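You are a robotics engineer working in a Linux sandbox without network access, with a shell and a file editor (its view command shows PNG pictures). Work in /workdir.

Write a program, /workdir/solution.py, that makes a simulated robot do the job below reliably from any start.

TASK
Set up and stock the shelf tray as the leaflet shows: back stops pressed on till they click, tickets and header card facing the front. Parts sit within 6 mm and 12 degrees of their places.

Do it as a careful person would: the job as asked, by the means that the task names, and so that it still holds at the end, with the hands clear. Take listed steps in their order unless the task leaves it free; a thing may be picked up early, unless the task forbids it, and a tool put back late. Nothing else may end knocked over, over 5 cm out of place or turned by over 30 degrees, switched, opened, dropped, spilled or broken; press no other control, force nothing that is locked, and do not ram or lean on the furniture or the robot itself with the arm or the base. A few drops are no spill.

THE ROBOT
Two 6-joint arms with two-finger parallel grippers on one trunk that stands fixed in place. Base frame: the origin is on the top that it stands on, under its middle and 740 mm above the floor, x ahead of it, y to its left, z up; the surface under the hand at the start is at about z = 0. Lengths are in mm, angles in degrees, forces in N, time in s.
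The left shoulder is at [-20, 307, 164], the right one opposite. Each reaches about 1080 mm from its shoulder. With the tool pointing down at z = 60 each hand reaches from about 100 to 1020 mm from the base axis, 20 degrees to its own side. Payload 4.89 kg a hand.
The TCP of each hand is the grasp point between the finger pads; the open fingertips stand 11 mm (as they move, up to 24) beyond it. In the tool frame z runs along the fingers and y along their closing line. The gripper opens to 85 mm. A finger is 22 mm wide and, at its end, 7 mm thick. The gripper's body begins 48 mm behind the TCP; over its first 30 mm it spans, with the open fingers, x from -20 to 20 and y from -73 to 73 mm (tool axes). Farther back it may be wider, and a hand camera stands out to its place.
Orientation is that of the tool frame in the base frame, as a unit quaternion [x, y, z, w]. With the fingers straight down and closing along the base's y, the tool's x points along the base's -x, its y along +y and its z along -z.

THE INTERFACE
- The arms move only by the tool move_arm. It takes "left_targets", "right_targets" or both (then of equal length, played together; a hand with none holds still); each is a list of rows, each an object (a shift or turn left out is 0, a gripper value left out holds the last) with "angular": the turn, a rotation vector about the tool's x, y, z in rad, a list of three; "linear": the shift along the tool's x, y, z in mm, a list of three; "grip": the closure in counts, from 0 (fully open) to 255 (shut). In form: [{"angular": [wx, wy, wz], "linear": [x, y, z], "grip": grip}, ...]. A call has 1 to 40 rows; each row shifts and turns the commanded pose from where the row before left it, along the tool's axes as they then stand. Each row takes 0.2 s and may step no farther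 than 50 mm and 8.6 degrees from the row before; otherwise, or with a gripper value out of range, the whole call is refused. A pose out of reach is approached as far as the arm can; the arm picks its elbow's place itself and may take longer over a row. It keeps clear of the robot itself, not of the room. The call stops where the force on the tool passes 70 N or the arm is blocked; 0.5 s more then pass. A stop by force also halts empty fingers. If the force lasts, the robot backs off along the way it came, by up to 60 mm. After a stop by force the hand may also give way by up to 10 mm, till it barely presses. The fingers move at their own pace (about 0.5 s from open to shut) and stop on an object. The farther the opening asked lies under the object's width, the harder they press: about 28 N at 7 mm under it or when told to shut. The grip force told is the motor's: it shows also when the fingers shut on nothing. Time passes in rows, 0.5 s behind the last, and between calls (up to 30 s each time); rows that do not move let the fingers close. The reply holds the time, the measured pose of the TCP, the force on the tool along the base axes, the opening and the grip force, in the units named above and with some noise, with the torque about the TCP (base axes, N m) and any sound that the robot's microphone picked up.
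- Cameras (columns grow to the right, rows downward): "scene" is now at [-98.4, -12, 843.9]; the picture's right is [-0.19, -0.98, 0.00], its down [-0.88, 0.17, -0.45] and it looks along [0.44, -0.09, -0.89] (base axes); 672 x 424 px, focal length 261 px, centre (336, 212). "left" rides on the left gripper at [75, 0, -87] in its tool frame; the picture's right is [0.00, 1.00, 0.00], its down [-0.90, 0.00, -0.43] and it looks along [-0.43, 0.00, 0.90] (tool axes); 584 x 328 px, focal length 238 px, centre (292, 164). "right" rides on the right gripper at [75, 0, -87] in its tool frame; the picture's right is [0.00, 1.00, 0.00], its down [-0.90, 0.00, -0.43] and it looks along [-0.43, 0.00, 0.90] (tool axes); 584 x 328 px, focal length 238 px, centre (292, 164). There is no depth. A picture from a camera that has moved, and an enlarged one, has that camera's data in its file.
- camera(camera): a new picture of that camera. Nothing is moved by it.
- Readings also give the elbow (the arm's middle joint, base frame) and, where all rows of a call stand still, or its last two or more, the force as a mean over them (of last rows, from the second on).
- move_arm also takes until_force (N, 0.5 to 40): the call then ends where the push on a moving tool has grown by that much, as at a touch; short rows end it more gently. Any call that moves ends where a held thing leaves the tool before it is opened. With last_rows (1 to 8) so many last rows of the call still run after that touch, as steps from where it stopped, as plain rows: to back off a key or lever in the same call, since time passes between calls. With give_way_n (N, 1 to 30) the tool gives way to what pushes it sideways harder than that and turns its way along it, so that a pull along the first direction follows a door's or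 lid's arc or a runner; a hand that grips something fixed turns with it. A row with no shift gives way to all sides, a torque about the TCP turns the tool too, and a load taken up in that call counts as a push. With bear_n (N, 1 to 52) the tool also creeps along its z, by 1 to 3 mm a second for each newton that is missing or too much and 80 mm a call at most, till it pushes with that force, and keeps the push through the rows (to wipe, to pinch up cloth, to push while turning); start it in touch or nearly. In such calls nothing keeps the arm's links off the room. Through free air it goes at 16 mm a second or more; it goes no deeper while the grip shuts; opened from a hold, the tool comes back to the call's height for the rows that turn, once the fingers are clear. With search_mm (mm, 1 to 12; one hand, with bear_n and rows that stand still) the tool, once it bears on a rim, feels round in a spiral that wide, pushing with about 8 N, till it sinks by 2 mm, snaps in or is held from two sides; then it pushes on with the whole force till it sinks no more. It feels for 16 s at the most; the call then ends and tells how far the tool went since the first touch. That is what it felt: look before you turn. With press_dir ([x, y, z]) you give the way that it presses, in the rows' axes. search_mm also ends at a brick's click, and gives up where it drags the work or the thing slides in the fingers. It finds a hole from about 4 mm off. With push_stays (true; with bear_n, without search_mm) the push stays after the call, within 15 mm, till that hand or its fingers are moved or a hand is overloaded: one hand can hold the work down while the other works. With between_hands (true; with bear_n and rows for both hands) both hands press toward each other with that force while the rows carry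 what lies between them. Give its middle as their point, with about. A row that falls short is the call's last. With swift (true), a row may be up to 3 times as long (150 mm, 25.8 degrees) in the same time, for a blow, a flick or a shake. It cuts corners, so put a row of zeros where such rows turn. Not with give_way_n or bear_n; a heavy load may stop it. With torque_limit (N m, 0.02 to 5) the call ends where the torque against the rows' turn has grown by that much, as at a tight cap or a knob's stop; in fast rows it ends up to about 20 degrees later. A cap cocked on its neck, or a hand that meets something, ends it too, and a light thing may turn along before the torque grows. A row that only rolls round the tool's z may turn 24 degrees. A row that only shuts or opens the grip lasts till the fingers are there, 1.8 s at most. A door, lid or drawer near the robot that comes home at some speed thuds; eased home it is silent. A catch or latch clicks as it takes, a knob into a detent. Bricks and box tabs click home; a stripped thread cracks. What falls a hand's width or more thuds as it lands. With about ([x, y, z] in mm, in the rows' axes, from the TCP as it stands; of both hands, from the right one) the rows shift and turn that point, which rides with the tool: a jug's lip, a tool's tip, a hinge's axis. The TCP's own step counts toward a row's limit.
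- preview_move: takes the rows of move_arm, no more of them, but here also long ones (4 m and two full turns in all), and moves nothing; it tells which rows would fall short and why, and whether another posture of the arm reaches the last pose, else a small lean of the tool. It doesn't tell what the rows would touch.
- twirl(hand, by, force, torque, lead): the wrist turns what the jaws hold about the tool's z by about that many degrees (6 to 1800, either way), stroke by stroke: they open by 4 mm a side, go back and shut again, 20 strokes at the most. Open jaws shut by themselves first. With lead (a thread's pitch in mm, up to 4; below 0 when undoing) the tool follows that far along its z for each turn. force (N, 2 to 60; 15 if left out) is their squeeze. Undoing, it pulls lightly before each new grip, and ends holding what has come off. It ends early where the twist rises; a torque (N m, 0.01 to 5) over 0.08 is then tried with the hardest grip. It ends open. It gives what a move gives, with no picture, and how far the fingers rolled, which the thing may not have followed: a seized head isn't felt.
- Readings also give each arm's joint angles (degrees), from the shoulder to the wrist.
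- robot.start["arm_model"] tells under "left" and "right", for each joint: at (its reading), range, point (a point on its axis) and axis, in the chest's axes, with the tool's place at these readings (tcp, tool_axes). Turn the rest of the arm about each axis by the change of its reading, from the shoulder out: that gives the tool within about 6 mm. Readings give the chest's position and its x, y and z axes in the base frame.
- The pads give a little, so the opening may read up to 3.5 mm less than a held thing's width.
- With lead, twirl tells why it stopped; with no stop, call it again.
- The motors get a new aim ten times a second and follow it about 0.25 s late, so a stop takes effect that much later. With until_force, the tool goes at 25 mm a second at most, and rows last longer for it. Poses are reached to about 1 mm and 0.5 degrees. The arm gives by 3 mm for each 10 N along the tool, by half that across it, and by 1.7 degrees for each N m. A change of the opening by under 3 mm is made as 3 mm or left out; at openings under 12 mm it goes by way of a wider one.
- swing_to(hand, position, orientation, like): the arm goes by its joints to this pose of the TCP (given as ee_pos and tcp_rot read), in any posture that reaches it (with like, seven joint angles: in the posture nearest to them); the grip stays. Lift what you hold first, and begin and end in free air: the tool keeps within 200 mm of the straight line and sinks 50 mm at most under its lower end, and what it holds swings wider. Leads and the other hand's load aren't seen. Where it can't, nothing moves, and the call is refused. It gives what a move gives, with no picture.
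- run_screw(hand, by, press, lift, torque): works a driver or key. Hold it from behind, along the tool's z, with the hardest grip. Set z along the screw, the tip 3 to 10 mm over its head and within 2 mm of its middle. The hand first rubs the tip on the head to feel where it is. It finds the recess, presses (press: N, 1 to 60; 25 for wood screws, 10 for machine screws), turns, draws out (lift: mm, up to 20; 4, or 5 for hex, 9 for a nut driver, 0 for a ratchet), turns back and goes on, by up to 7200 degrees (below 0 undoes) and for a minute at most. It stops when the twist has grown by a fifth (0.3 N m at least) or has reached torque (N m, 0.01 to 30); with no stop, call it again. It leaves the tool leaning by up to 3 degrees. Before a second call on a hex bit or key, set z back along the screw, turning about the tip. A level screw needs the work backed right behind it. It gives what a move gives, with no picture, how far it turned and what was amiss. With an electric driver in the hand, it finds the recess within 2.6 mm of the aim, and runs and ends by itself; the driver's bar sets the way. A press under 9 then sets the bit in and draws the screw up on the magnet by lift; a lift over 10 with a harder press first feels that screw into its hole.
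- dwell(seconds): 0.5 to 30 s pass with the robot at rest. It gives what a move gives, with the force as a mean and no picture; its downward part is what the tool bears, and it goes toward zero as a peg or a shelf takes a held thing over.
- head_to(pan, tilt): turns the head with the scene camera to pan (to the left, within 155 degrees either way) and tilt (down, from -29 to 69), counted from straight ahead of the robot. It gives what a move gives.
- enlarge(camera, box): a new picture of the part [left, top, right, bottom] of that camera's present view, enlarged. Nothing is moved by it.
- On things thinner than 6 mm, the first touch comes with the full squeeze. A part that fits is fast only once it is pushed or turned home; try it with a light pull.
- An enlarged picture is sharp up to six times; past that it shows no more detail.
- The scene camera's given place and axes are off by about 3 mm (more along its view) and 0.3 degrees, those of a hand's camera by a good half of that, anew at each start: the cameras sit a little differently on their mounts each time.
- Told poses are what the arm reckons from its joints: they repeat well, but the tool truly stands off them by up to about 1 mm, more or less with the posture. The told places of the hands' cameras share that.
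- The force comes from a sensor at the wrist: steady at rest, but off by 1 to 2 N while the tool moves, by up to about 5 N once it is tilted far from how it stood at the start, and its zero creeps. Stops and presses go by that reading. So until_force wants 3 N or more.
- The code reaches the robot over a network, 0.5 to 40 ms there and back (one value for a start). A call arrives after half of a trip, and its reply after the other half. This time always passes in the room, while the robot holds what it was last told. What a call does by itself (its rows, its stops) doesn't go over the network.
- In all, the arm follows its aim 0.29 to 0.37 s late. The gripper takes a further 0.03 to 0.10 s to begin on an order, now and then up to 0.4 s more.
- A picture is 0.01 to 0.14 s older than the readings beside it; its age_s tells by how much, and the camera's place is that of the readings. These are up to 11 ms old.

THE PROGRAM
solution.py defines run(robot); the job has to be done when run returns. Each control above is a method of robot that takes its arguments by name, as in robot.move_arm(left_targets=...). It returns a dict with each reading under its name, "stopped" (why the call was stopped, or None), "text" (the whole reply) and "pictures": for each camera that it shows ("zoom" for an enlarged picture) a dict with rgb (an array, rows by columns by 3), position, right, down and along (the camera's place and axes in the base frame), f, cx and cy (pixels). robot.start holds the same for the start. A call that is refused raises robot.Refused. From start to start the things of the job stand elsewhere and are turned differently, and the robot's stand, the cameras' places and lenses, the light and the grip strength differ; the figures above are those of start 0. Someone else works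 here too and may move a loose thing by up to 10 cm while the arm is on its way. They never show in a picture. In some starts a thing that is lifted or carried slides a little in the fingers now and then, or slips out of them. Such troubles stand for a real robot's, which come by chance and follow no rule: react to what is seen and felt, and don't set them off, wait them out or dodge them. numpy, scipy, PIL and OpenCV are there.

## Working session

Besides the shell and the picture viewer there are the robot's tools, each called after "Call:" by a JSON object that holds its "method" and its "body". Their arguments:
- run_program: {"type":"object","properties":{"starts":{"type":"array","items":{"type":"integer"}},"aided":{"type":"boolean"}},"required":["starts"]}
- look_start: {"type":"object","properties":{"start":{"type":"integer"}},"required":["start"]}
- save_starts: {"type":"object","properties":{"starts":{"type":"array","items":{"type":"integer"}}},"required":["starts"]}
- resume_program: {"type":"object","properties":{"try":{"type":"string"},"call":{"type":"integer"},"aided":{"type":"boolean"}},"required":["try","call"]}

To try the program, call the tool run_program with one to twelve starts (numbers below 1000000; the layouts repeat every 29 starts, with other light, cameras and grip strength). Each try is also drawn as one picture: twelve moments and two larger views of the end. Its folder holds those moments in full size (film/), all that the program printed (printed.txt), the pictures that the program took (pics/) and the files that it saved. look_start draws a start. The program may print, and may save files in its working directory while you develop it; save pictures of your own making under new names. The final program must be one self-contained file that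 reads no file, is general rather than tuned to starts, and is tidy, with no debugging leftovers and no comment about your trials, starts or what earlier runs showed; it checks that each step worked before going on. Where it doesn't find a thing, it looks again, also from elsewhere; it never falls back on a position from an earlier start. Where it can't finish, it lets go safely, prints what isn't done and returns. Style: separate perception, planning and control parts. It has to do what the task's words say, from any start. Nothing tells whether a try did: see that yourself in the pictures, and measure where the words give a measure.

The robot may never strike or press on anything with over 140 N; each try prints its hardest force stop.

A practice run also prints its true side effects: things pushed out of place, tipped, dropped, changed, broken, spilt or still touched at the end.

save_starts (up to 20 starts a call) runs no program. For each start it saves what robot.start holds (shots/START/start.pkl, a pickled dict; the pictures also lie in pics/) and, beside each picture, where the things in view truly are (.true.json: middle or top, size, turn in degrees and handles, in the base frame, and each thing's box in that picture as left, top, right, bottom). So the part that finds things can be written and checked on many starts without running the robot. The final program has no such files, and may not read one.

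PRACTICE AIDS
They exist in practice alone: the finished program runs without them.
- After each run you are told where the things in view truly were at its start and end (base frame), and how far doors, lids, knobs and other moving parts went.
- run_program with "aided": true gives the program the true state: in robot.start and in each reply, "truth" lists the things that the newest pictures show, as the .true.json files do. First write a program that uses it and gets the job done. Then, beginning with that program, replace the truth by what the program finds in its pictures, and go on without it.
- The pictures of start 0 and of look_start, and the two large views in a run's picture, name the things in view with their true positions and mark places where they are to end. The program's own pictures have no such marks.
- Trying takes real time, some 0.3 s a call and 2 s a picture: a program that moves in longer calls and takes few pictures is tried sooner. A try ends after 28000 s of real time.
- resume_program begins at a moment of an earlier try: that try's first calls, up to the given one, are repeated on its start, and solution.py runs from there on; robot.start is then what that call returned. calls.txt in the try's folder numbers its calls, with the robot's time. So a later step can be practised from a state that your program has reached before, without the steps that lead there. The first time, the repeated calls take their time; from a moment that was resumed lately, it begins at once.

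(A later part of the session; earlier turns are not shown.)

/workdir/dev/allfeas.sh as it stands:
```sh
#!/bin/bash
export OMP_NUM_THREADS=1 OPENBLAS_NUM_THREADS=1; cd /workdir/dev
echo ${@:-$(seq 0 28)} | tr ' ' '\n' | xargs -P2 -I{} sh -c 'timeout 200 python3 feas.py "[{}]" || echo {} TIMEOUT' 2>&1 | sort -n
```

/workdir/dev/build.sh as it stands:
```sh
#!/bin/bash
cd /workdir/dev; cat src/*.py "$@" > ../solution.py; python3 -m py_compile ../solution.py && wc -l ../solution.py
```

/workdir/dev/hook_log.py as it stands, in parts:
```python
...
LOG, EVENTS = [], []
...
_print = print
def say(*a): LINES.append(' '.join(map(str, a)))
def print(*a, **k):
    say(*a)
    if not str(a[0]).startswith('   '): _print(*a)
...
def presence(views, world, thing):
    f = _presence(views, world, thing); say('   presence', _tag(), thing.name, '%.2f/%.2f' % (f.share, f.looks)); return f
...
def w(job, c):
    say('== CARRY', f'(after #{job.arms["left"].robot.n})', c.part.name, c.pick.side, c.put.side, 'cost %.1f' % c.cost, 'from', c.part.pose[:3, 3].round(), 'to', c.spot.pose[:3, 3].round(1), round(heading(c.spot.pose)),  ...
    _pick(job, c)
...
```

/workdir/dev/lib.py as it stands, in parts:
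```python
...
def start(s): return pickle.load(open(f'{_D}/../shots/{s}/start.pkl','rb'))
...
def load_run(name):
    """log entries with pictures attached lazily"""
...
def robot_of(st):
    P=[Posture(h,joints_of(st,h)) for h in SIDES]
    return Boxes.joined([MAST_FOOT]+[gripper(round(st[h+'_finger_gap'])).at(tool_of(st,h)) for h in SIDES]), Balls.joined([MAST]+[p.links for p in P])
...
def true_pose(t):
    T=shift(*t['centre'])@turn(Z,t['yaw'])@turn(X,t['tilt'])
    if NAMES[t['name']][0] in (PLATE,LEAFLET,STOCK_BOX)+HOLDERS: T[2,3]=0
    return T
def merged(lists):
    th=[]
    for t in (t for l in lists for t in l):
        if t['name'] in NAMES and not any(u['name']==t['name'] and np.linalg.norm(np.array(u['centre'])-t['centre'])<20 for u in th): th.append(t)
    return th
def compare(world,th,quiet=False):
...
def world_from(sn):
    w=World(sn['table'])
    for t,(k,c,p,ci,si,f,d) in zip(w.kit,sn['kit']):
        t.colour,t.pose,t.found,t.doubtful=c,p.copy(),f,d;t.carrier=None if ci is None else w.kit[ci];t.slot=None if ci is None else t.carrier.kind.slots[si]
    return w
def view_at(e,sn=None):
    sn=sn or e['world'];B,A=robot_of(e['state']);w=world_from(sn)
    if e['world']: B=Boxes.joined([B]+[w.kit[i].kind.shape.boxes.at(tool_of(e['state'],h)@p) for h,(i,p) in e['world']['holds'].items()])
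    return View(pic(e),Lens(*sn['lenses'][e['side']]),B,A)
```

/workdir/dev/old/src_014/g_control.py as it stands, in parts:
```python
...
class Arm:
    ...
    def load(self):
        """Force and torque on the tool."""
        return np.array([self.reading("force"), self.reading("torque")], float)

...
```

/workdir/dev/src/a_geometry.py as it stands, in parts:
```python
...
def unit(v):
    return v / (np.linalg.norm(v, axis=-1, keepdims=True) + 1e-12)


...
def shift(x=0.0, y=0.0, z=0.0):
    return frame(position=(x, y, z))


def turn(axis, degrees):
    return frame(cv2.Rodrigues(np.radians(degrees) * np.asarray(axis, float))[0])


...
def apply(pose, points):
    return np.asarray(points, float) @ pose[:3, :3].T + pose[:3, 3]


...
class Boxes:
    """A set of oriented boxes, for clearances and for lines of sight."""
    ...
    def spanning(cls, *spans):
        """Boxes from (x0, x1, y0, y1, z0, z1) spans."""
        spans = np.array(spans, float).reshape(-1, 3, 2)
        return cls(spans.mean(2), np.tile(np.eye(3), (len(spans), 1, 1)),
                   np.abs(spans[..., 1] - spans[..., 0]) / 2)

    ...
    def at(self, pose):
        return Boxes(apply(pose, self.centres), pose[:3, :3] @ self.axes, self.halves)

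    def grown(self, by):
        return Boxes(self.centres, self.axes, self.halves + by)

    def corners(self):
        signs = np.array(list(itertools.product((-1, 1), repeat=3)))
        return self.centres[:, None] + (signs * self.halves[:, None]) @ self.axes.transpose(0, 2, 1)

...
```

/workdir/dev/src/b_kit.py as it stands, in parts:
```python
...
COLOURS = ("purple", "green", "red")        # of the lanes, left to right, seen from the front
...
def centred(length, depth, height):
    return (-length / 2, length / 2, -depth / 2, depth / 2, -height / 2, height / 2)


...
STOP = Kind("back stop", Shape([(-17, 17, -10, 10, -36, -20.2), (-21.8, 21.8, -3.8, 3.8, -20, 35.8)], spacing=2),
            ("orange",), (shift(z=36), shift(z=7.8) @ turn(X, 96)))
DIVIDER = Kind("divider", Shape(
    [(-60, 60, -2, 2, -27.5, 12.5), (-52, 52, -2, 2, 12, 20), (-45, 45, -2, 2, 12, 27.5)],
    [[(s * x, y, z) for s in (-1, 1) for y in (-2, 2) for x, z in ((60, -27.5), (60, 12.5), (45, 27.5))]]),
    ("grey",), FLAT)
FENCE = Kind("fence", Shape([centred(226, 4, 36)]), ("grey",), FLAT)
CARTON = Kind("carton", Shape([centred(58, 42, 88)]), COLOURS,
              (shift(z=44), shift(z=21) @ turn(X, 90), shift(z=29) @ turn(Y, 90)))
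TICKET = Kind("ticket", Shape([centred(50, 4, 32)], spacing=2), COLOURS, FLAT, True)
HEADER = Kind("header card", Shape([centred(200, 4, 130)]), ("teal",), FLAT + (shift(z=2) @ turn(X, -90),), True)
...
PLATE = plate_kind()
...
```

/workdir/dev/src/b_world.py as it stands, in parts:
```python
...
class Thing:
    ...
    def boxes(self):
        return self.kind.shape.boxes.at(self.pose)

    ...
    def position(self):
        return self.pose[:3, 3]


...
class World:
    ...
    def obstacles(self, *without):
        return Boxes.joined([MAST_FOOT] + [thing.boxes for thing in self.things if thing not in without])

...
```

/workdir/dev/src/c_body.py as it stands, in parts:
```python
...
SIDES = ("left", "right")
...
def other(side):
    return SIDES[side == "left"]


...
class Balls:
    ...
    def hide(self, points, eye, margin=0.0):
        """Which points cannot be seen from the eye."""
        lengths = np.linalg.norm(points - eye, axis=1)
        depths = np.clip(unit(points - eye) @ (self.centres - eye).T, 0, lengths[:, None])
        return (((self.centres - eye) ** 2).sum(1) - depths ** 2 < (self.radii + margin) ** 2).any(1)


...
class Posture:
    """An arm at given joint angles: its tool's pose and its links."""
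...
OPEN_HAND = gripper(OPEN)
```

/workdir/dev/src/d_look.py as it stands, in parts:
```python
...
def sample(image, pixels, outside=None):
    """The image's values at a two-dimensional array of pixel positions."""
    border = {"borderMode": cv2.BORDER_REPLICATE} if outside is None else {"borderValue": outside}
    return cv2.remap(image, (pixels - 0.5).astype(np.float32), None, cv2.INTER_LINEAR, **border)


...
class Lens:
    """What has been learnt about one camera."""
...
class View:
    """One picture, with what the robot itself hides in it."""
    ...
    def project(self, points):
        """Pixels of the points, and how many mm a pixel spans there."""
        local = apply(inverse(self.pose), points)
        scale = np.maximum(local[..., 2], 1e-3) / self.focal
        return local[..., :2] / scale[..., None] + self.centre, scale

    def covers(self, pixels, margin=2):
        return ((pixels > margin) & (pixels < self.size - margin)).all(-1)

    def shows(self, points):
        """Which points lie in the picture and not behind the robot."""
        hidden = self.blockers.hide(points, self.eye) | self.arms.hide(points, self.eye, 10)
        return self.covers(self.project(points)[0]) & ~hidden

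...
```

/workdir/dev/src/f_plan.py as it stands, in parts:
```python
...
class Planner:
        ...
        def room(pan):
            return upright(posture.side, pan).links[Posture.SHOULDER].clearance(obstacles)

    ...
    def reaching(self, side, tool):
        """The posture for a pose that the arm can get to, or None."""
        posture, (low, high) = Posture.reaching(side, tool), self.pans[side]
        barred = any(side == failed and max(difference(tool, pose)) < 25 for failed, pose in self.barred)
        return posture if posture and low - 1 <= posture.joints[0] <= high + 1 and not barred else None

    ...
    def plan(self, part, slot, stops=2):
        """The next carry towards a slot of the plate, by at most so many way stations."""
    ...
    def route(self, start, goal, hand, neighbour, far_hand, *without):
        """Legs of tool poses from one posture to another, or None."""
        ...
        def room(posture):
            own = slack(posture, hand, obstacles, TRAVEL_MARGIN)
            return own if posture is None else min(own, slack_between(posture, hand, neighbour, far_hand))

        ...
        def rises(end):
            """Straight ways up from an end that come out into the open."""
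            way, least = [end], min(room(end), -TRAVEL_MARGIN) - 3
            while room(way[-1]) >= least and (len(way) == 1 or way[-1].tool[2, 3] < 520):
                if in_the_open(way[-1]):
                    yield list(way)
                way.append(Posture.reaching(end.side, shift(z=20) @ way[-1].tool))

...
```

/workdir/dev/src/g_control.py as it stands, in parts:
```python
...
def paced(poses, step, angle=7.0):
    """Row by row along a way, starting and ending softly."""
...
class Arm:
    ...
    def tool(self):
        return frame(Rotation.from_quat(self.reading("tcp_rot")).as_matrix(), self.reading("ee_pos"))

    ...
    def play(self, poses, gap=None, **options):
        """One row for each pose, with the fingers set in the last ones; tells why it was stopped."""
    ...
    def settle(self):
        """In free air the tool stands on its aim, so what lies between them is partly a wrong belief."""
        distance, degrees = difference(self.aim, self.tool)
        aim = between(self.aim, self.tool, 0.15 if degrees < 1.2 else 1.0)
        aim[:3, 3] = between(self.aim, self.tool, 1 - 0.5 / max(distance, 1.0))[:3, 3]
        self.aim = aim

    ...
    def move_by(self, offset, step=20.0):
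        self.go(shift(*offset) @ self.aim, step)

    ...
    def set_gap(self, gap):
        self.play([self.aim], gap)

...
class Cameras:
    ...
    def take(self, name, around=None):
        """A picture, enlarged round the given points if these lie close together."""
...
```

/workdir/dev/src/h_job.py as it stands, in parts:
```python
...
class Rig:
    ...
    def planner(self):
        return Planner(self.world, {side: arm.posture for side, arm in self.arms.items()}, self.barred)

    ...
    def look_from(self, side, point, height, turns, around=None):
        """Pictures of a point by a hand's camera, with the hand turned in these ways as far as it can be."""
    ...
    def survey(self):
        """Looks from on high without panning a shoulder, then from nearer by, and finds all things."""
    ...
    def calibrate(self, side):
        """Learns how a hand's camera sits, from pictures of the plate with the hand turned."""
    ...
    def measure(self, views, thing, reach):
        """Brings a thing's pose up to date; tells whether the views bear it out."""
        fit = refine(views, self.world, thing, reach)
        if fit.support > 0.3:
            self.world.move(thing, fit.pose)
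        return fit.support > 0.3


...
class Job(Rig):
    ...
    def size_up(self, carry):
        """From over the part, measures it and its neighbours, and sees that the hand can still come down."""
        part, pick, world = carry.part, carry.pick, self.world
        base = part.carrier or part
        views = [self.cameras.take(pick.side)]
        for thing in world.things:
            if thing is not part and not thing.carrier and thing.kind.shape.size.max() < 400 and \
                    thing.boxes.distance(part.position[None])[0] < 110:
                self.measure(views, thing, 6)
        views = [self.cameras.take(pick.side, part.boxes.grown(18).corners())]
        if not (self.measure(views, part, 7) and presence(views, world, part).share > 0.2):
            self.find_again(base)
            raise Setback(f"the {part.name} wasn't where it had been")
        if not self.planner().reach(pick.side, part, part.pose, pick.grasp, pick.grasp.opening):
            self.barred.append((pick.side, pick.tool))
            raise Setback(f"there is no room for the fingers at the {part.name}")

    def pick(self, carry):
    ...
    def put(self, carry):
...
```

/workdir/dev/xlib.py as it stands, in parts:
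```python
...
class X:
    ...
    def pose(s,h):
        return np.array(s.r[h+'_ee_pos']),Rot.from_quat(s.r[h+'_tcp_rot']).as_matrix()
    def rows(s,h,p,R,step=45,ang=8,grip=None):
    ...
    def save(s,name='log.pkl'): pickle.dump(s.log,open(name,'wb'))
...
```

```bash
cd /workdir/runs; grep -B4 -A6 "left the tool" 018_start22/trace.txt | cut -c1-260; for s in 2 3 5 8 10 12 17 26; do grep -B2 "left the tool" 014_start$s/printed.txt | cut -c1-230; done; grep -h "left the tool" -B1 018_start22/calls.txt | cut -c1-300
cd ../dev; cat > /tmp/a.py <<'E'
import sys; sys.path.insert(0,'/workdir/dev')
from lib import *
for s in (1,5,13,22):
    R=pickle.load(open(f'/workdir/runs/018_start{s}/log.pkl','rb'))
    e=[e for e in R['log'] if 'size_up' in e['tag'] and 'pic' in e][0]
    print(s,compare(world_from(e['world']),merged([json.load(open(f'/workdir/shots/{s}/pics/000_{c}.true.json'))['things'] for c in ('scene','left','right')]),True))
E
python3 /tmp/a.py
```

```text
   presence size_up<pick fence 0.79/0.01
#188 t492 r feel<pick [473.4, -0.3, 51.1] F[-1.4, -0.7, 0.6] T[0.1, -0.21, -0.01] g16.8/0.0  
#189 t493 r set_gap<take_hold<pick [473.4, -0.3, 51.1] F[-1.7, -0.6, 0.6] T[0.1, -0.25, -0.03] g4.0/22.1  
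#190 t494 r move_by<pick [473.1, -0.6, 80.9] F[-1.1, -0.6, -0.2] T[0.1, -0.16, -0.03] g4.0/22.1  
#191 t496 r travel<put [473.6, -0.7, 147.1] F[-0.7, -0.8, 0.4] T[0.12, -0.11, -0.03] g0.0/21.0 stopped in row 4 (right hand): the held thing left the tool; the commanded pose is now the measured one 
SETBACK the fence slipped out of the fingers
#192 t497 r set_gap<recover [473.6, -0.7, 146.8] F[-0.9, -0.5, -0.1] T[0.08, -0.14, -0.03] g16.8/0.1  
#193 t499 r move_by<recover [473.4, -0.8, 207.0] F[-0.2, -0.7, 0.5] T[0.12, -0.03, -0.03] g16.8/0.0  
#194 t504 r travel<look_from<recover [200.2, -127.0, 686.4] F[-0.2, -0.1, -0.1] T[0.03, -0.04, -0.02] g16.8/0.1  
#195 t508 l travel<look_from<recover [497.9, 42.7, 178.8] F[-0.3, 0.4, 0.4] T[-0.04, -0.04, 0.03] g84.8/0.1  
#197 t513 l travel<look_from<recover [420.5, -0.9, 180.7] F[0.6, 0.5, 0.0] T[-0.05, 0.1, 0.01] g84.8/0.0  
#215 t464 l set_gap<pick [366.9, 169.5, 44.9] F[0.8, -0.1, 0.7] T[0.03, 0.12, 0.0] g49.9  
#216 t466 l follow<go<rise<pick [366.9, 169.4, 74.9] F[0.7, -0.4, -1.1] T[0.06, 0.12, 0.0] g49.9  
#218 t468 l follow<travel<put [351.2, 141.9, 174.2] F[0.7, 0.5, 0.0] T[-0.07, 0.14, 0.01] g37.4 stopped in row 9 (left hand): the held thing left the tool; the commanded pose is now the measured one heard: thud | stopped in row 9 
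SETBACK the left arm didn't get through: stopped in row 9 (left hand): the held thing left the tool; the commanded pose is now the measured one
#158 t347 l set_gap<pick [477.5, 164.3, 50.1] F[0.1, -0.2, 0.5] T[0.03, 0.01, 0.03] g4.1  
#159 t349 l follow<go<rise<pick [477.2, 164.5, 80.4] F[0.3, -0.1, -0.9] T[0.02, 0.05, -0.01] g4.1  
#161 t351 l follow<travel<put [474.9, 163.1, 161.2] F[0.2, -0.3, 0.2] T[0.04, 0.02, 0.01] g0.0 stopped in row 6 (left hand): the held thing left the tool; the commanded pose is now the measured one heard: thud | stopped in row 6 (
SETBACK the left arm didn't get through: stopped in row 6 (left hand): the held thing left the tool; the commanded pose is now the measured one
#159 t357 l set_gap<pick [157.6, 174.7, 66.1] F[0.3, 0.0, 1.0] T[0.02, 0.05, 0.01] g4.0  
#160 t359 l follow<go<rise<pick [157.4, 175.1, 95.8] F[0.3, 0.1, -1.0] T[-0.01, 0.04, -0.02] g4.0  
#162 t360 l follow<travel<put [158.5, 172.7, 138.0] F[0.5, 0.3, -0.3] T[-0.04, 0.08, -0.02] g0.0 stopped in row 5 (left hand): the held thing left the tool; the commanded pose is now the measured one stopped in row 5 (left hand): 
SETBACK the left arm didn't get through: stopped in row 5 (left hand): the held thing left the tool; the commanded pose is now the measured one
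#251 t548 l set_gap<pick [277.9, -202.6, 45.2] F[-0.7, -0.1, 1.4] T[0.05, -0.09, 0.01] g50.0  
#252 t550 l follow<go<rise<pick [278.0, -203.0, 75.3] F[0.3, 0.2, -0.3] T[-0.01, 0.02, -0.03] g50.0  
#254 t551 l follow<travel<put [277.9, -202.8, 153.2] F[-0.8, 0.0, -0.8] T[0.04, -0.11, -0.02] g38.0 stopped in row 5 (left hand): the held thing left the tool; the commanded pose is now the measured one stopped in row 5 (left hand
SETBACK the left arm didn't get through: stopped in row 5 (left hand): the held thing left the tool; the commanded pose is now the measured one
1 
5 BAD leaflet:9/2
13 
22 leaflet:8/2
```

```bash
cd /workdir/dev; cat > faces.py <<'E'
from lib import *
def face_img(v,pose,w,h,y,sign,res=2.0):
    xs,zs=np.meshgrid(sign*-np.arange(-w/2,w/2,1/res),np.arange(h/2,-h/2,-1/res))
    P=apply(pose,np.stack([xs,np.full(xs.shape,sign*y),zs],-1))
    return sample(v.rgb,v.project(P)[0],0)
if __name__=='__main__':
  R=load_run(sys.argv[1]);E=[e for e in R['pics'] if 'file' in e and ('survey' in e['tag'] or 'calib' in e['tag'])]
  e0=[e for e in R['pics'] if 'size_up' in e['tag']][0];w=world_from(e0['world']);V=[view_at(e,e0['world']) for e in E];rows=[]
  for p in [t for t in w.things if t.kind in (TICKET,CARTON,HEADER)]:
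    L,D,H=p.kind.shape.size;row=[]
    for sign in (-1,1):
        n=p.pose[:3,1]*sign
        q=sorted(V,key=lambda v:-(unit(v.eye-p.position)@n)/v.project(p.position)[1]*v.shows(p.position[None])[0]*(not w.obstacles(p).hide(p.position[None]+[0,0,10],v.eye)[0]))[:3]
        row+=[cv2.resize(face_img(v,p.pose,L+8,H+8,D/2,sign),(200,130)) for v in q]
    rows.append(np.hstack(row))
  Image.fromarray(np.vstack(rows)).save('/tmp/s.png')
E
python3 faces.py 018_start5
```

```text
(no output)
```

View /tmp/s.png

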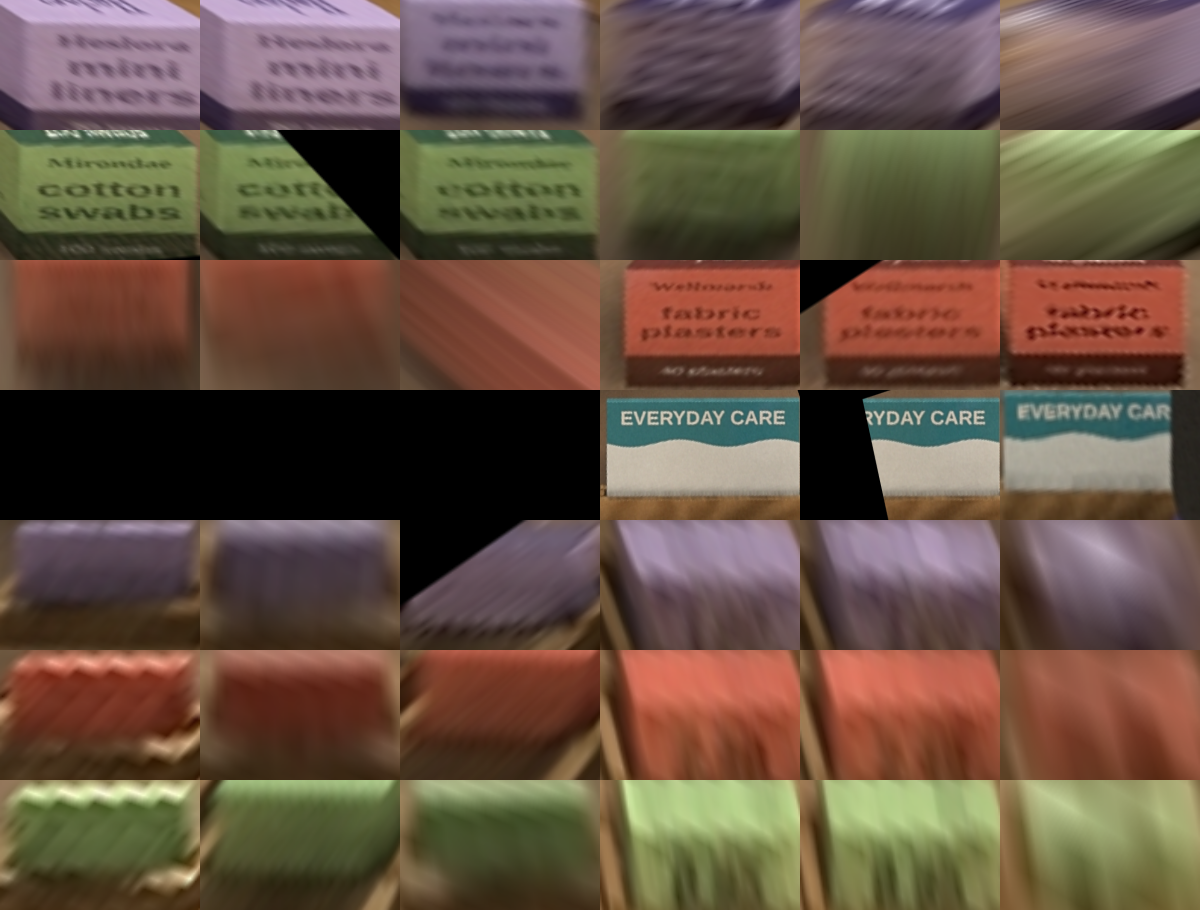

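```bash
cd /workdir/dev; cat > /tmp/a.py <<'E'
import sys; sys.path.insert(0,'/workdir/dev')
from faces import *
ims=[]
for run in ['018_start5']:
    R=load_run(run)
    for e in R['pics']:
        if 'file' in e and e['world'] and any(e['world']['kit'][i][0]=='ticket' for i,p in e['world']['holds'].values()):
            ims.append(pic(e)['rgb'])
    E=[e for e in R['pics'] if 'file' in e and 'size_up' in e['tag']][-8:-2]
    ims+=[cv2.resize(pic(e)['rgb'],(584,328)) for e in E[1::2]]
Image.fromarray(np.vstack([np.hstack(ims[:3]),np.hstack(ims[3:6])])).save('/tmp/s.png')
E
python3 /tmp/a.py; ls ../runs | head -30
```

```text
002_start1
004_start1
005_start22
006_start22
007_start22
008_start22
009_start22
010_start22
011_start22
012_start22
013_start22
013_start51
014_start10
014_start12
014_start17
014_start2
014_start26
014_start3
014_start5
014_start8
015_start14
016_start14
017_start17
017_start3
018_start1
018_start13
018_start22
018_start5
```

View /tmp/s.png

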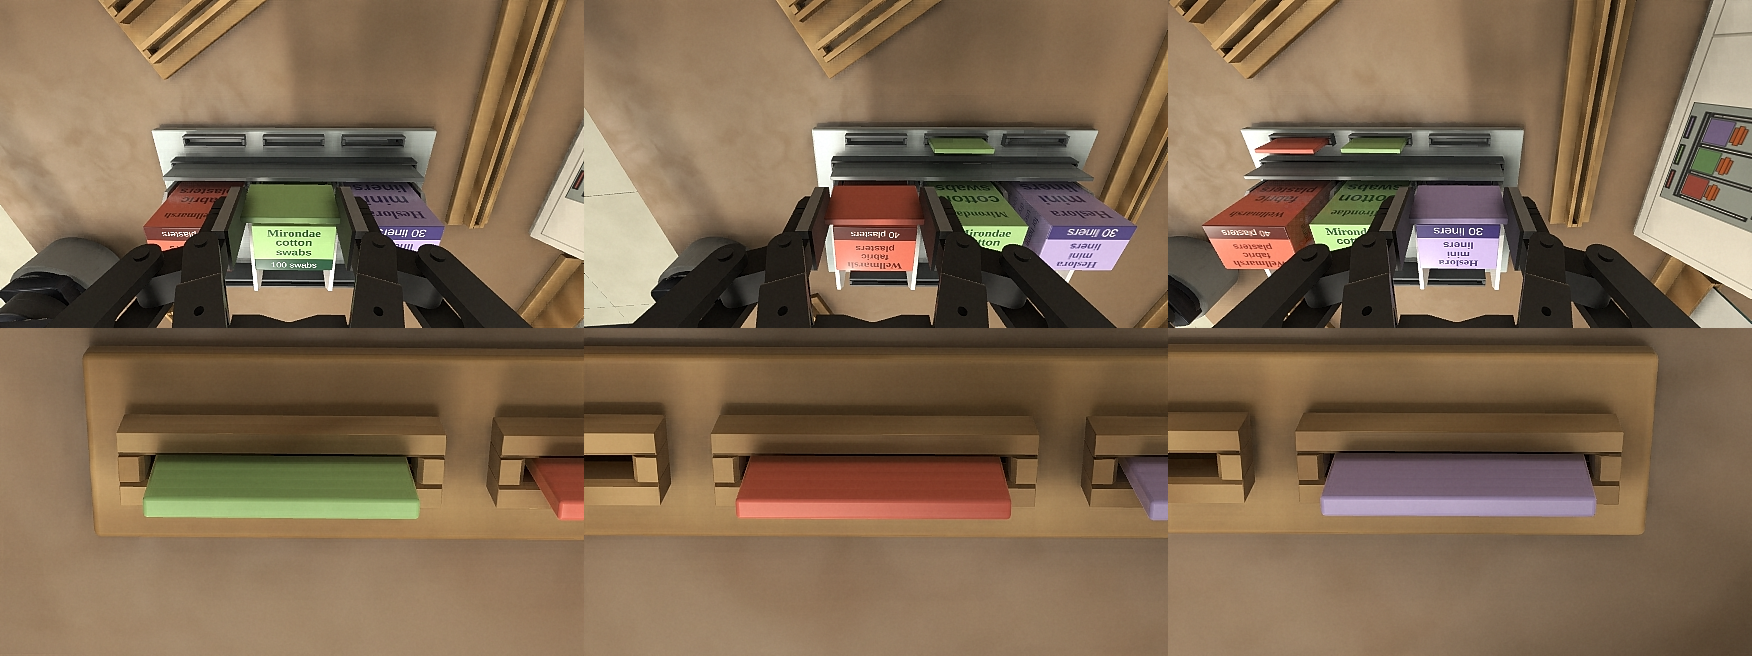

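```bash
cd /workdir/dev; cat > /tmp/a.py <<'E'
import sys; sys.path.insert(0,'/workdir/dev')
from faces import *
ims=[]
for s in (2,5,8,17,26):
    R=load_run(f'014_start{s}')
    for e in R['pics']:
        if 'file' not in e or not e['truth'] or e['side']=='scene': continue
        v=View(pic(e),Lens(),*robot_of(e['state']))
        for t in e['truth']:
            if 'price ticket' in t['name']:
                T=true_pose(t)
                if t['tilt']>5: continue
                c=unit(v.eye-T[:3,3])@-T[:3,1];q=c/v.project(T[:3,3])[1]
                if v.covers(v.project(T[:3,3])[0],30): ims.append((q,cv2.resize(face_img(v,T,60,40,2,-1,5),(300,200))))
ims=[i for q,i in sorted(ims,key=lambda x:-x[0])][:24]
Image.fromarray(np.vstack([np.hstack(ims[i:i+6]) for i in range(0,24,6)])).save('/tmp/s.png')
E
python3 /tmp/a.py
```

```text
(no output)
```

View /tmp/s.png

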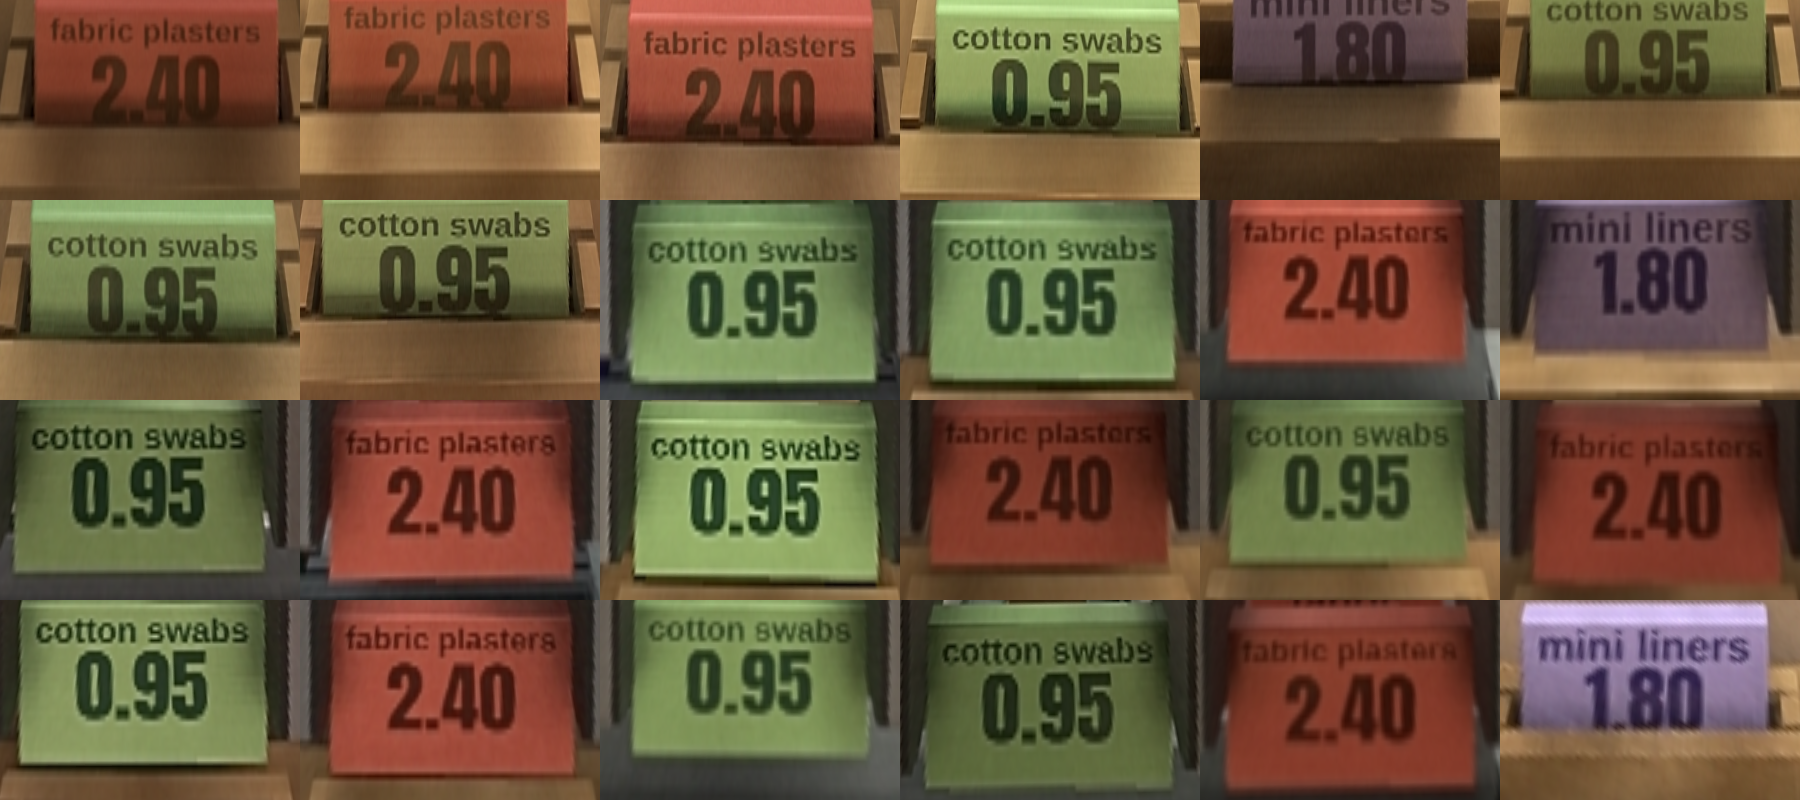

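```bash
cd /workdir/dev; python3 - <<'E'
import json
print([t for t in json.load(open('/workdir/shots/1/pics/000_scene.true.json'))['things'] if 'stop' in t['name']][:1])
s=open('src/f_plan.py').read()
s=s.replace("while room(way[-1]) >= least and (len","while way[-1] and room(way[-1]) >= least and (len")
open('src/f_plan.py','w').write(s)
s=open('src/h_job.py').read()
s=s.replace("if not (self.measure(views, part, 7) and presence(views, world, part).share > 0.2):","seen = self.measure(views, part, 7) and presence(views, world, part)\n        if not seen or seen.share < 0.2 and seen.looks > 0.05:")
open('src/h_job.py','w').write(s)
E
cat > hook_drop.py <<'E'

NAMES={'back stop':(STOP,'orange'),'lane divider':(DIVIDER,'grey'),'front fence':(FENCE,'grey'),'mini liner carton':(CARTON,'purple'),'cotton swab carton':(CARTON,'green'),'fabric plaster carton':(CARTON,'red'),'header card':(HEADER,'teal'),**{c+' price ticket':(TICKET,c) for c in COLOURS}}
def MAIN(job):
    job.survey()
    for side in SIDES: job.calibrate(side)
    w=job.world;spy=job.arms['left'].robot;rng=np.random.default_rng(int(abs(spy.start['left_ee_pos'][0])*10))
    parts=list(w.loose_parts)
    for p in parts: p.doubtful=False
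    order=[p for k,n in ((TICKET,2),(DIVIDER,1),(FENCE,1),(CARTON,2),(STOP,1),(HEADER,1),(TICKET,3),(DIVIDER,4)) for p in ([q for q in parts if q.kind is k][:n] if n<3 else [q for q in parts if q.kind is k][-1:])]
    for p in order:
        try:
            slot=next(q for q in PLATE.slots if q.kind is p.kind and q.colour==p.colour)
            c=job.planner().plan(p,slot,0)
            if not c: continue
            job.pick(c);arm=job.arms[c.pick.side];hold=arm.hold
            legs=job.planner().route(arm.posture,Posture.reaching(arm.side,shift(z=130)@c.put.tool),arm.hand,job.arms[other(arm.side)].posture,OPEN_HAND)
            if not legs: legs=[[arm.aim,shift(z=70)@arm.aim]]
            poses=[arm.aim]
            for leg in legs: poses+=paced([poses[-1]]+leg[1:],40.)
            poses=poses[1:][:rng.integers(3,11)]
            arm.hold=None;arm.play(poses,hold.grasp.width+9);arm.settle()
            p.pose=arm.tool@hold.pose;place=p.position.copy();say('== DROP',w.kit.index(p),p.name,place.round())
            sides=sorted(SIDES,key=lambda side:side!=arm.side)
            n0=spy.n;views=[]
            for side in sides:
                if len(views)<2: views+=job.look_from(side,place,220,(0,120,240))
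            job.cameras.take('scene',Boxes.spanning(centred(400,400,0)).at(shift(*place[:2])).corners())
            others=[q.position for q in w.things if q.kind is p.kind]
            T=[t for e in LOG[n0:] if e['truth'] for t in e['truth'] if NAMES.get(t['name'])==(p.kind,p.colour) and all(np.linalg.norm(t['centre']-o)>14 for o in others)]
            if not T: say('   not seen');continue
            t=min(T,key=lambda t:np.linalg.norm(t['centre'][:2]-place[:2]));say('   truth',t['centre'],t['yaw'],t['tilt']);_print(p.name,t['centre'],t['tilt'])
            pose=shift(*t['centre'])@turn(Z,t['yaw'])@turn(X,t['tilt']);n1=spy.n;views=[]
            p.pose,p.found=pose,True
            for side in sides:
                if len(views)<2: views+=job.look_from(side,p.position,170,(60,180,300),p.boxes.grown(20).corners())
            EVENTS.append(dict(part=w.kit.index(p),place=place,n0=n0,n1=n1,n2=spy.n,truth=t))
            pickle.dump(EVENTS,open('events.pkl','wb'))
        except Setback as e:
            print('SETBACK',e)
            for arm in job.arms.values():
                arm.hold=None
                with contextlib.suppress(Setback): arm.set_gap(min(arm.gap+8,85));arm.move_by(60*Z)
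E
./build.sh hook_log.py hook_drop.py; (./allfeas.sh 1 7 15 17 18 > /tmp/feas.txt 2>&1 &)
```

```text
[{'name': 'back stop', 'centre': [294.0, 416.0, 8.0], 'size': [44.0, 20.0, 72.0], 'yaw': -46.0, 'tilt': 96, 'foot_top_z': [-6.0, 22.0], 'box': [148, 256, 176, 282]}]
2087 ../solution.py
```

Call:
{"method": "run_program", "body": {"starts": [30,35,38,48,50,53], "aided": true}}

```text
start 30: the program ran to its end; ended at 614 s after 243 calls; force stops 0; side effects: none; picture: runs/019_start30/film.png
truly, at the start (base frame, mm): shelf tray plate middle [304.0, -9.0, 18.0], turned 176.0 degrees; lane divider middle [235.0, 187.0, 36.0], turned 17.0 degrees; lane divider middle [225.0, 219.0, 36.0], turned 17.0 degrees; lane divider middle [215.0, 251.0, 36.0], turned 17.0 degrees; lane divider middle [205.0, 284.0, 36.0], turned 17.0 degrees; front fence middle [503.0, -3.0, 26.0], turned -88.0 degrees; header card middle [603.0, -267.0, 73.0], turned -57.0 degrees; mini liner carton middle [255.0, -505.0, 44.0], turned 4.0 degrees; purple price ticket middle [225.0, -304.0, 24.0], turned -58.0 degrees; cotton swab carton middle [451.0, -197.0, 44.0], turned 142.0 degrees; green price ticket middle [145.0, -177.0, 24.0], turned -58.0 degrees; fabric plaster carton middle [357.0, -216.0, 44.0], turned -172.0 degrees; red price ticket middle [185.0, -241.0, 24.0], turned -58.0 degrees; back stop middle [294.0, 416.0, 8.0], turned -46.0 degrees; back stop middle [382.0, 315.0, 8.0], turned -177.0 degrees; back stop middle [497.0, 328.0, 8.0], turned 146.0 degrees
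truly, at the end (base frame, mm): shelf tray plate middle [304.0, -9.0, 18.0], turned 176.0 degrees; lane divider middle [235.0, 187.0, 36.0], turned 17.0 degrees; lane divider middle [225.0, 219.0, 36.0], turned 17.0 degrees; lane divider middle [215.0, 251.0, 36.0], turned 17.0 degrees; lane divider middle [204.0, 284.0, 36.0], turned 18.0 degrees; front fence middle [503.0, -2.0, 26.0], turned -89.0 degrees; header card middle [516.0, -323.0, 7.0], turned -78.0 degrees; mini liner carton middle [254.0, -505.0, 44.0], turned 4.0 degrees; cotton swab carton middle [450.0, -195.0, 44.0], turned 140.0 degrees; green price ticket middle [222.0, -126.0, 2.0], turned 2.0 degrees; fabric plaster carton middle [357.0, -216.0, 44.0], turned -172.0 degrees; red price ticket middle [185.0, -241.0, 24.0], turned -58.0 degrees; back stop middle [294.0, 416.0, 8.0], turned -46.0 degrees; back stop middle [382.0, 315.0, 8.0], turned -177.0 degrees; divider holder middle [220.0, 235.0, 10.0], turned 17.0 degrees; fence holder middle [502.0, -3.0, 10.0], turned -89.0 degrees
purple ticket [225.0, -304.0, 24.0] 0
red ticket [185.0, -241.0, 24.0] 0
divider [235.0, 187.0, 36.0] 0
fence [503.0, -2.0, 26.0] 0
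purple carton [254.0, -505.0, 44.0] 0
green carton [451.0, -196.0, 44.0] 0
header card [516.0, -323.0, 7.0] 92
green ticket [222.0, -126.0, 2.0] 90
divider [204.0, 284.0, 36.0] 0

start 35: the program ran to its end; ended at 523 s after 216 calls; force stops 0; side effects: none; picture: runs/019_start35/film.png
truly, at the start (base frame, mm): shelf tray plate middle [295.0, 49.0, 18.0], turned 73.0 degrees; lane divider middle [237.0, 266.0, 36.0], turned 8.0 degrees; lane divider middle [232.0, 300.0, 36.0], turned 8.0 degrees; lane divider middle [228.0, 334.0, 36.0], turned 8.0 degrees; lane divider middle [223.0, 367.0, 36.0], turned 8.0 degrees; front fence middle [496.0, 19.0, 26.0], turned -100.0 degrees; header card middle [404.0, -289.0, 73.0], turned -98.0 degrees; mini liner carton middle [86.0, -65.0, 44.0], turned -134.0 degrees; purple price ticket middle [278.0, -352.0, 24.0], turned -92.0 degrees; cotton swab carton middle [579.0, -286.0, 44.0], turned 130.0 degrees; green price ticket middle [284.0, -202.0, 24.0], turned -92.0 degrees; fabric plaster carton middle [197.0, -285.0, 44.0], turned -144.0 degrees; red price ticket middle [281.0, -277.0, 24.0], turned -92.0 degrees; back stop middle [367.0, 322.0, 36.0], turned -127.0 degrees; back stop middle [344.0, 450.0, 36.0], turned -72.0 degrees; back stop middle [502.0, 447.0, 8.0], turned 102.0 degrees
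truly, at the end (base frame, mm): shelf tray plate middle [295.0, 49.0, 18.0], turned 73.0 degrees; lane divider middle [237.0, 266.0, 36.0], turned 8.0 degrees; lane divider middle [232.0, 300.0, 36.0], turned 8.0 degrees; lane divider middle [228.0, 333.0, 36.0], turned 8.0 degrees; lane divider middle [232.0, 357.0, 36.0], turned 8.0 degrees; front fence middle [497.0, 19.0, 26.0], turned -100.0 degrees; header card middle [406.0, -287.0, 73.0], turned -97.0 degrees; mini liner carton middle [86.0, -65.0, 44.0], turned -134.0 degrees; purple price ticket middle [313.0, -348.0, 7.0], turned -81.0 degrees; cotton swab carton middle [580.0, -286.0, 44.0], turned 131.0 degrees; back stop middle [367.0, 322.0, 36.0], turned -127.0 degrees; back stop middle [344.0, 450.0, 36.0], turned -72.0 degrees; divider holder middle [230.0, 317.0, 10.0], turned 8.0 degrees; fence holder middle [497.0, 19.0, 10.0], turned -99.0 degrees
green ticket [283.0, -203.0, 24.0] 0
red ticket [281.0, -278.0, 24.0] 0
divider [237.0, 266.0, 36.0] 0
fence [497.0, 19.0, 26.0] 0
green carton [580.0, -286.0, 44.0] 0
header card [406.0, -287.0, 73.0] 2
purple ticket [313.0, -348.0, 7.0] 103
divider [232.0, 357.0, 36.0] 0

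start 38: the program ran to its end; ended at 612 s after 234 calls; force stops 0; side effects: none; picture: runs/019_start38/film.png
truly, at the start (base frame, mm): shelf tray plate middle [328.0, -100.0, 18.0], turned -90.0 degrees; lane divider middle [272.0, 95.0, 36.0], turned -2.0 degrees; lane divider middle [273.0, 129.0, 36.0], turned -2.0 degrees; lane divider middle [274.0, 163.0, 36.0], turned -2.0 degrees; lane divider middle [276.0, 197.0, 36.0], turned -2.0 degrees; front fence middle [493.0, -166.0, 26.0], turned -92.0 degrees; header card middle [513.0, -424.0, 73.0], turned -77.0 degrees; mini liner carton middle [147.0, -207.0, 44.0], turned -85.0 degrees; cotton swab carton middle [348.0, -366.0, 44.0], turned -80.0 degrees; fabric plaster carton middle [150.0, -83.0, 44.0], turned -13.0 degrees; back stop middle [131.0, 264.0, 36.0], turned -69.0 degrees; back stop middle [274.0, 276.0, 36.0], turned -112.0 degrees; back stop middle [366.0, 330.0, 8.0], turned 121.0 degrees; shelf tray leaflet middle [663.0, -72.0, 133.0], turned -96.0 degrees; card holder middle [513.0, -424.0, 20.0], turned -77.0 degrees; fence holder middle [493.0, -166.0, 10.0], turned -92.0 degrees
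truly, at the end (base frame, mm): shelf tray plate middle [328.0, -100.0, 18.0], turned -90.0 degrees; lane divider middle [270.0, 95.0, 36.0], turned -2.0 degrees; lane divider middle [273.0, 129.0, 36.0], turned -2.0 degrees; lane divider middle [274.0, 163.0, 36.0], turned -2.0 degrees; lane divider middle [492.0, 149.0, 2.0], turned -172.0 degrees; front fence middle [491.0, -164.0, 26.0], turned -92.0 degrees; header card middle [513.0, -425.0, 73.0], turned -78.0 degrees; mini liner carton middle [203.0, -201.0, 32.0], turned -85.0 degrees; cotton swab carton middle [347.0, -366.0, 44.0], turned -81.0 degrees; green price ticket middle [179.0, -317.0, 24.0], turned -61.0 degrees; fabric plaster carton middle [150.0, -83.0, 44.0], turned -13.0 degrees; red price ticket middle [217.0, -385.0, 24.0], turned -61.0 degrees; back stop middle [131.0, 264.0, 36.0], turned -69.0 degrees; back stop middle [274.0, 276.0, 36.0], turned -112.0 degrees; back stop middle [366.0, 330.0, 8.0], turned 121.0 degrees; divider holder middle [274.0, 146.0, 10.0], turned -2.0 degrees
green ticket [179.0, -317.0, 24.0] 0
red ticket [217.0, -385.0, 24.0] 0
divider [492.0, 149.0, 2.0] 90
fence [491.0, -164.0, 26.0] 7
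purple carton [203.0, -201.0, 32.0] 74
green carton [347.0, -366.0, 44.0] 0
header card [513.0, -425.0, 73.0] 0
purple ticket [253.0, -450.0, 24.0] 0
divider [270.0, 95.0, 36.0] 0

start 48: the program ran to its end; ended at 538 s after 216 calls; force stops 0; side effects: none; picture: runs/019_start48/film.png
truly, at the start (base frame, mm): shelf tray plate middle [262.0, 182.0, 18.0], turned 80.0 degrees; lane divider middle [271.0, 403.0, 36.0], turned -23.0 degrees; lane divider middle [284.0, 434.0, 36.0], turned -23.0 degrees; lane divider middle [297.0, 465.0, 36.0], turned -23.0 degrees; lane divider middle [310.0, 497.0, 36.0], turned -23.0 degrees; front fence middle [483.0, 243.0, 26.0], turned -106.0 degrees; header card middle [518.0, -117.0, 73.0], turned -87.0 degrees; mini liner carton middle [378.0, -92.0, 44.0], turned 155.0 degrees; purple price ticket middle [265.0, -187.0, 24.0], turned -91.0 degrees; cotton swab carton middle [237.0, -281.0, 44.0], turned 42.0 degrees; green price ticket middle [268.0, -37.0, 24.0], turned -91.0 degrees; fabric plaster carton middle [177.0, -136.0, 44.0], turned 161.0 degrees; red price ticket middle [267.0, -112.0, 24.0], turned -91.0 degrees; back stop middle [138.0, 580.0, 36.0], turned -87.0 degrees; back stop middle [349.0, 607.0, 36.0], turned -114.0 degrees; back stop middle [452.0, 514.0, 8.0], turned 148.0 degrees
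truly, at the end (base frame, mm): shelf tray plate middle [262.0, 182.0, 18.0], turned 80.0 degrees; lane divider middle [270.0, 403.0, 36.0], turned -23.0 degrees; lane divider middle [284.0, 434.0, 36.0], turned -23.0 degrees; lane divider middle [297.0, 465.0, 36.0], turned -23.0 degrees; lane divider middle [311.0, 496.0, 36.0], turned -23.0 degrees; front fence middle [482.0, 244.0, 26.0], turned -106.0 degrees; header card middle [519.0, -118.0, 73.0], turned -88.0 degrees; mini liner carton middle [377.0, -92.0, 44.0], turned 155.0 degrees; purple price ticket middle [265.0, -187.0, 24.0], turned -91.0 degrees; cotton swab carton middle [237.0, -281.0, 44.0], turned 42.0 degrees; green price ticket middle [268.0, -37.0, 24.0], turned -91.0 degrees; fabric plaster carton middle [177.0, -136.0, 44.0], turned 161.0 degrees; red price ticket middle [273.0, -105.0, 36.0], turned -91.0 degrees; back stop middle [138.0, 580.0, 36.0], turned -87.0 degrees; back stop middle [349.0, 607.0, 36.0], turned -114.0 degrees; back stop middle [452.0, 514.0, 8.0], turned 148.0 degrees
purple ticket [265.0, -187.0, 24.0] 0
red ticket [273.0, -105.0, 36.0] 0
divider [270.0, 403.0, 36.0] 0
fence [482.0, 244.0, 26.0] 7
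purple carton [377.0, -92.0, 44.0] 0
green carton [237.0, -281.0, 44.0] 0
header card [519.0, -118.0, 73.0] 0
divider [311.0, 496.0, 36.0] 0

start 50: the program ran to its end; ended at 677 s after 262 calls; force stops 0; side effects: none; picture: runs/019_start50/film.png
truly, at the start (base frame, mm): shelf tray plate middle [328.0, 200.0, 18.0], turned -90.0 degrees; lane divider middle [402.0, 406.0, 36.0], turned 4.0 degrees; lane divider middle [400.0, 440.0, 36.0], turned 4.0 degrees; lane divider middle [397.0, 474.0, 36.0], turned 4.0 degrees; lane divider middle [395.0, 508.0, 36.0], turned 4.0 degrees; front fence middle [481.0, 225.0, 26.0], turned -96.0 degrees; header card middle [448.0, -173.0, 73.0], turned -80.0 degrees; mini liner carton middle [167.0, 112.0, 44.0], turned 157.0 degrees; purple price ticket middle [326.0, -183.0, 24.0], turned -74.0 degrees; cotton swab carton middle [229.0, -303.0, 44.0], turned 16.0 degrees; green price ticket middle [285.0, -39.0, 24.0], turned -74.0 degrees; fabric plaster carton middle [622.0, 19.0, 44.0], turned -16.0 degrees; red price ticket middle [306.0, -111.0, 24.0], turned -74.0 degrees; back stop middle [413.0, 585.0, 36.0], turned -93.0 degrees; divider holder middle [399.0, 457.0, 10.0], turned 4.0 degrees; card holder middle [448.0, -173.0, 20.0], turned -80.0 degrees
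truly, at the end (base frame, mm): shelf tray plate middle [328.0, 200.0, 18.0], turned -90.0 degrees; lane divider middle [403.0, 406.0, 36.0], turned 4.0 degrees; lane divider middle [400.0, 440.0, 36.0], turned 4.0 degrees; lane divider middle [397.0, 474.0, 36.0], turned 4.0 degrees; lane divider middle [393.0, 508.0, 36.0], turned 4.0 degrees; front fence middle [481.0, 224.0, 26.0], turned -96.0 degrees; header card middle [451.0, -172.0, 73.0], turned -80.0 degrees; mini liner carton middle [175.0, 116.0, 44.0], turned 156.0 degrees; purple price ticket middle [349.0, -166.0, 8.0], turned -74.0 degrees; cotton swab carton middle [163.0, -308.0, 29.0], turned 175.0 degrees; green price ticket middle [285.0, -39.0, 24.0], turned -74.0 degrees; fabric plaster carton middle [622.0, 19.0, 44.0], turned -16.0 degrees; red price ticket middle [305.0, -110.0, 24.0], turned -74.0 degrees; back stop middle [149.0, 538.0, 36.0], turned -81.0 degrees; back stop middle [290.0, 528.0, 36.0], turned -97.0 degrees; back stop middle [457.0, 589.0, 8.0], turned -90.0 degrees
green ticket [285.0, -39.0, 24.0] 0
red ticket [305.0, -110.0, 24.0] 0
divider [393.0, 508.0, 36.0] 0
fence [481.0, 224.0, 26.0] 0
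purple carton [175.0, 116.0, 44.0] 0
green carton [163.0, -308.0, 29.0] 90
back stop [457.0, 589.0, 8.0] 96
header card [451.0, -172.0, 73.0] 2
purple ticket [349.0, -166.0, 8.0] 110
divider [403.0, 406.0, 36.0] 0

start 53: the program ran to its end; ended at 577 s after 238 calls; force stops 0; side effects: none; picture: runs/019_start53/film.png
truly, at the start (base frame, mm): shelf tray plate middle [274.0, 64.0, 18.0], turned -178.0 degrees; lane divider middle [344.0, 228.0, 36.0], turned 11.0 degrees; lane divider middle [337.0, 261.0, 36.0], turned 11.0 degrees; lane divider middle [330.0, 294.0, 36.0], turned 11.0 degrees; lane divider middle [324.0, 328.0, 36.0], turned 11.0 degrees; front fence middle [478.0, 93.0, 26.0], turned -96.0 degrees; header card middle [380.0, -284.0, 73.0], turned -92.0 degrees; mini liner carton middle [412.0, -102.0, 44.0], turned -61.0 degrees; purple price ticket middle [235.0, -300.0, 24.0], turned -88.0 degrees; cotton swab carton middle [480.0, -392.0, 44.0], turned -7.0 degrees; green price ticket middle [231.0, -151.0, 24.0], turned -88.0 degrees; fabric plaster carton middle [516.0, -234.0, 44.0], turned 79.0 degrees; red price ticket middle [233.0, -226.0, 24.0], turned -88.0 degrees; back stop middle [212.0, 452.0, 8.0], turned 98.0 degrees; back stop middle [305.0, 471.0, 36.0], turned -129.0 degrees; back stop middle [490.0, 304.0, 36.0], turned -110.0 degrees
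truly, at the end (base frame, mm): shelf tray plate middle [274.0, 64.0, 18.0], turned -178.0 degrees; lane divider middle [343.0, 227.0, 36.0], turned 11.0 degrees; lane divider middle [337.0, 260.0, 36.0], turned 11.0 degrees; lane divider middle [331.0, 294.0, 36.0], turned 11.0 degrees; lane divider middle [324.0, 326.0, 36.0], turned 11.0 degrees; front fence middle [478.0, 94.0, 26.0], turned -96.0 degrees; header card middle [379.0, -281.0, 73.0], turned -92.0 degrees; mini liner carton middle [350.0, -130.0, 21.0], turned -59.0 degrees; purple price ticket middle [235.0, -300.0, 24.0], turned -88.0 degrees; cotton swab carton middle [555.0, -401.0, 29.0], turned 173.0 degrees; green price ticket middle [231.0, -150.0, 24.0], turned -89.0 degrees; fabric plaster carton middle [516.0, -234.0, 44.0], turned 79.0 degrees; red price ticket middle [233.0, -226.0, 24.0], turned -88.0 degrees; back stop middle [212.0, 452.0, 8.0], turned 98.0 degrees; back stop middle [305.0, 471.0, 36.0], turned -129.0 degrees; back stop middle [490.0, 304.0, 36.0], turned -110.0 degrees
green ticket [231.0, -150.0, 24.0] 0
red ticket [233.0, -226.0, 24.0] 0
divider [343.0, 227.0, 36.0] 0
fence [478.0, 94.0, 26.0] 0
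purple carton [350.0, -130.0, 21.0] 90
green carton [555.0, -401.0, 29.0] 90
header card [379.0, -281.0, 73.0] 2
purple ticket [235.0, -300.0, 24.0] 0
divider [324.0, 326.0, 36.0] 0
```

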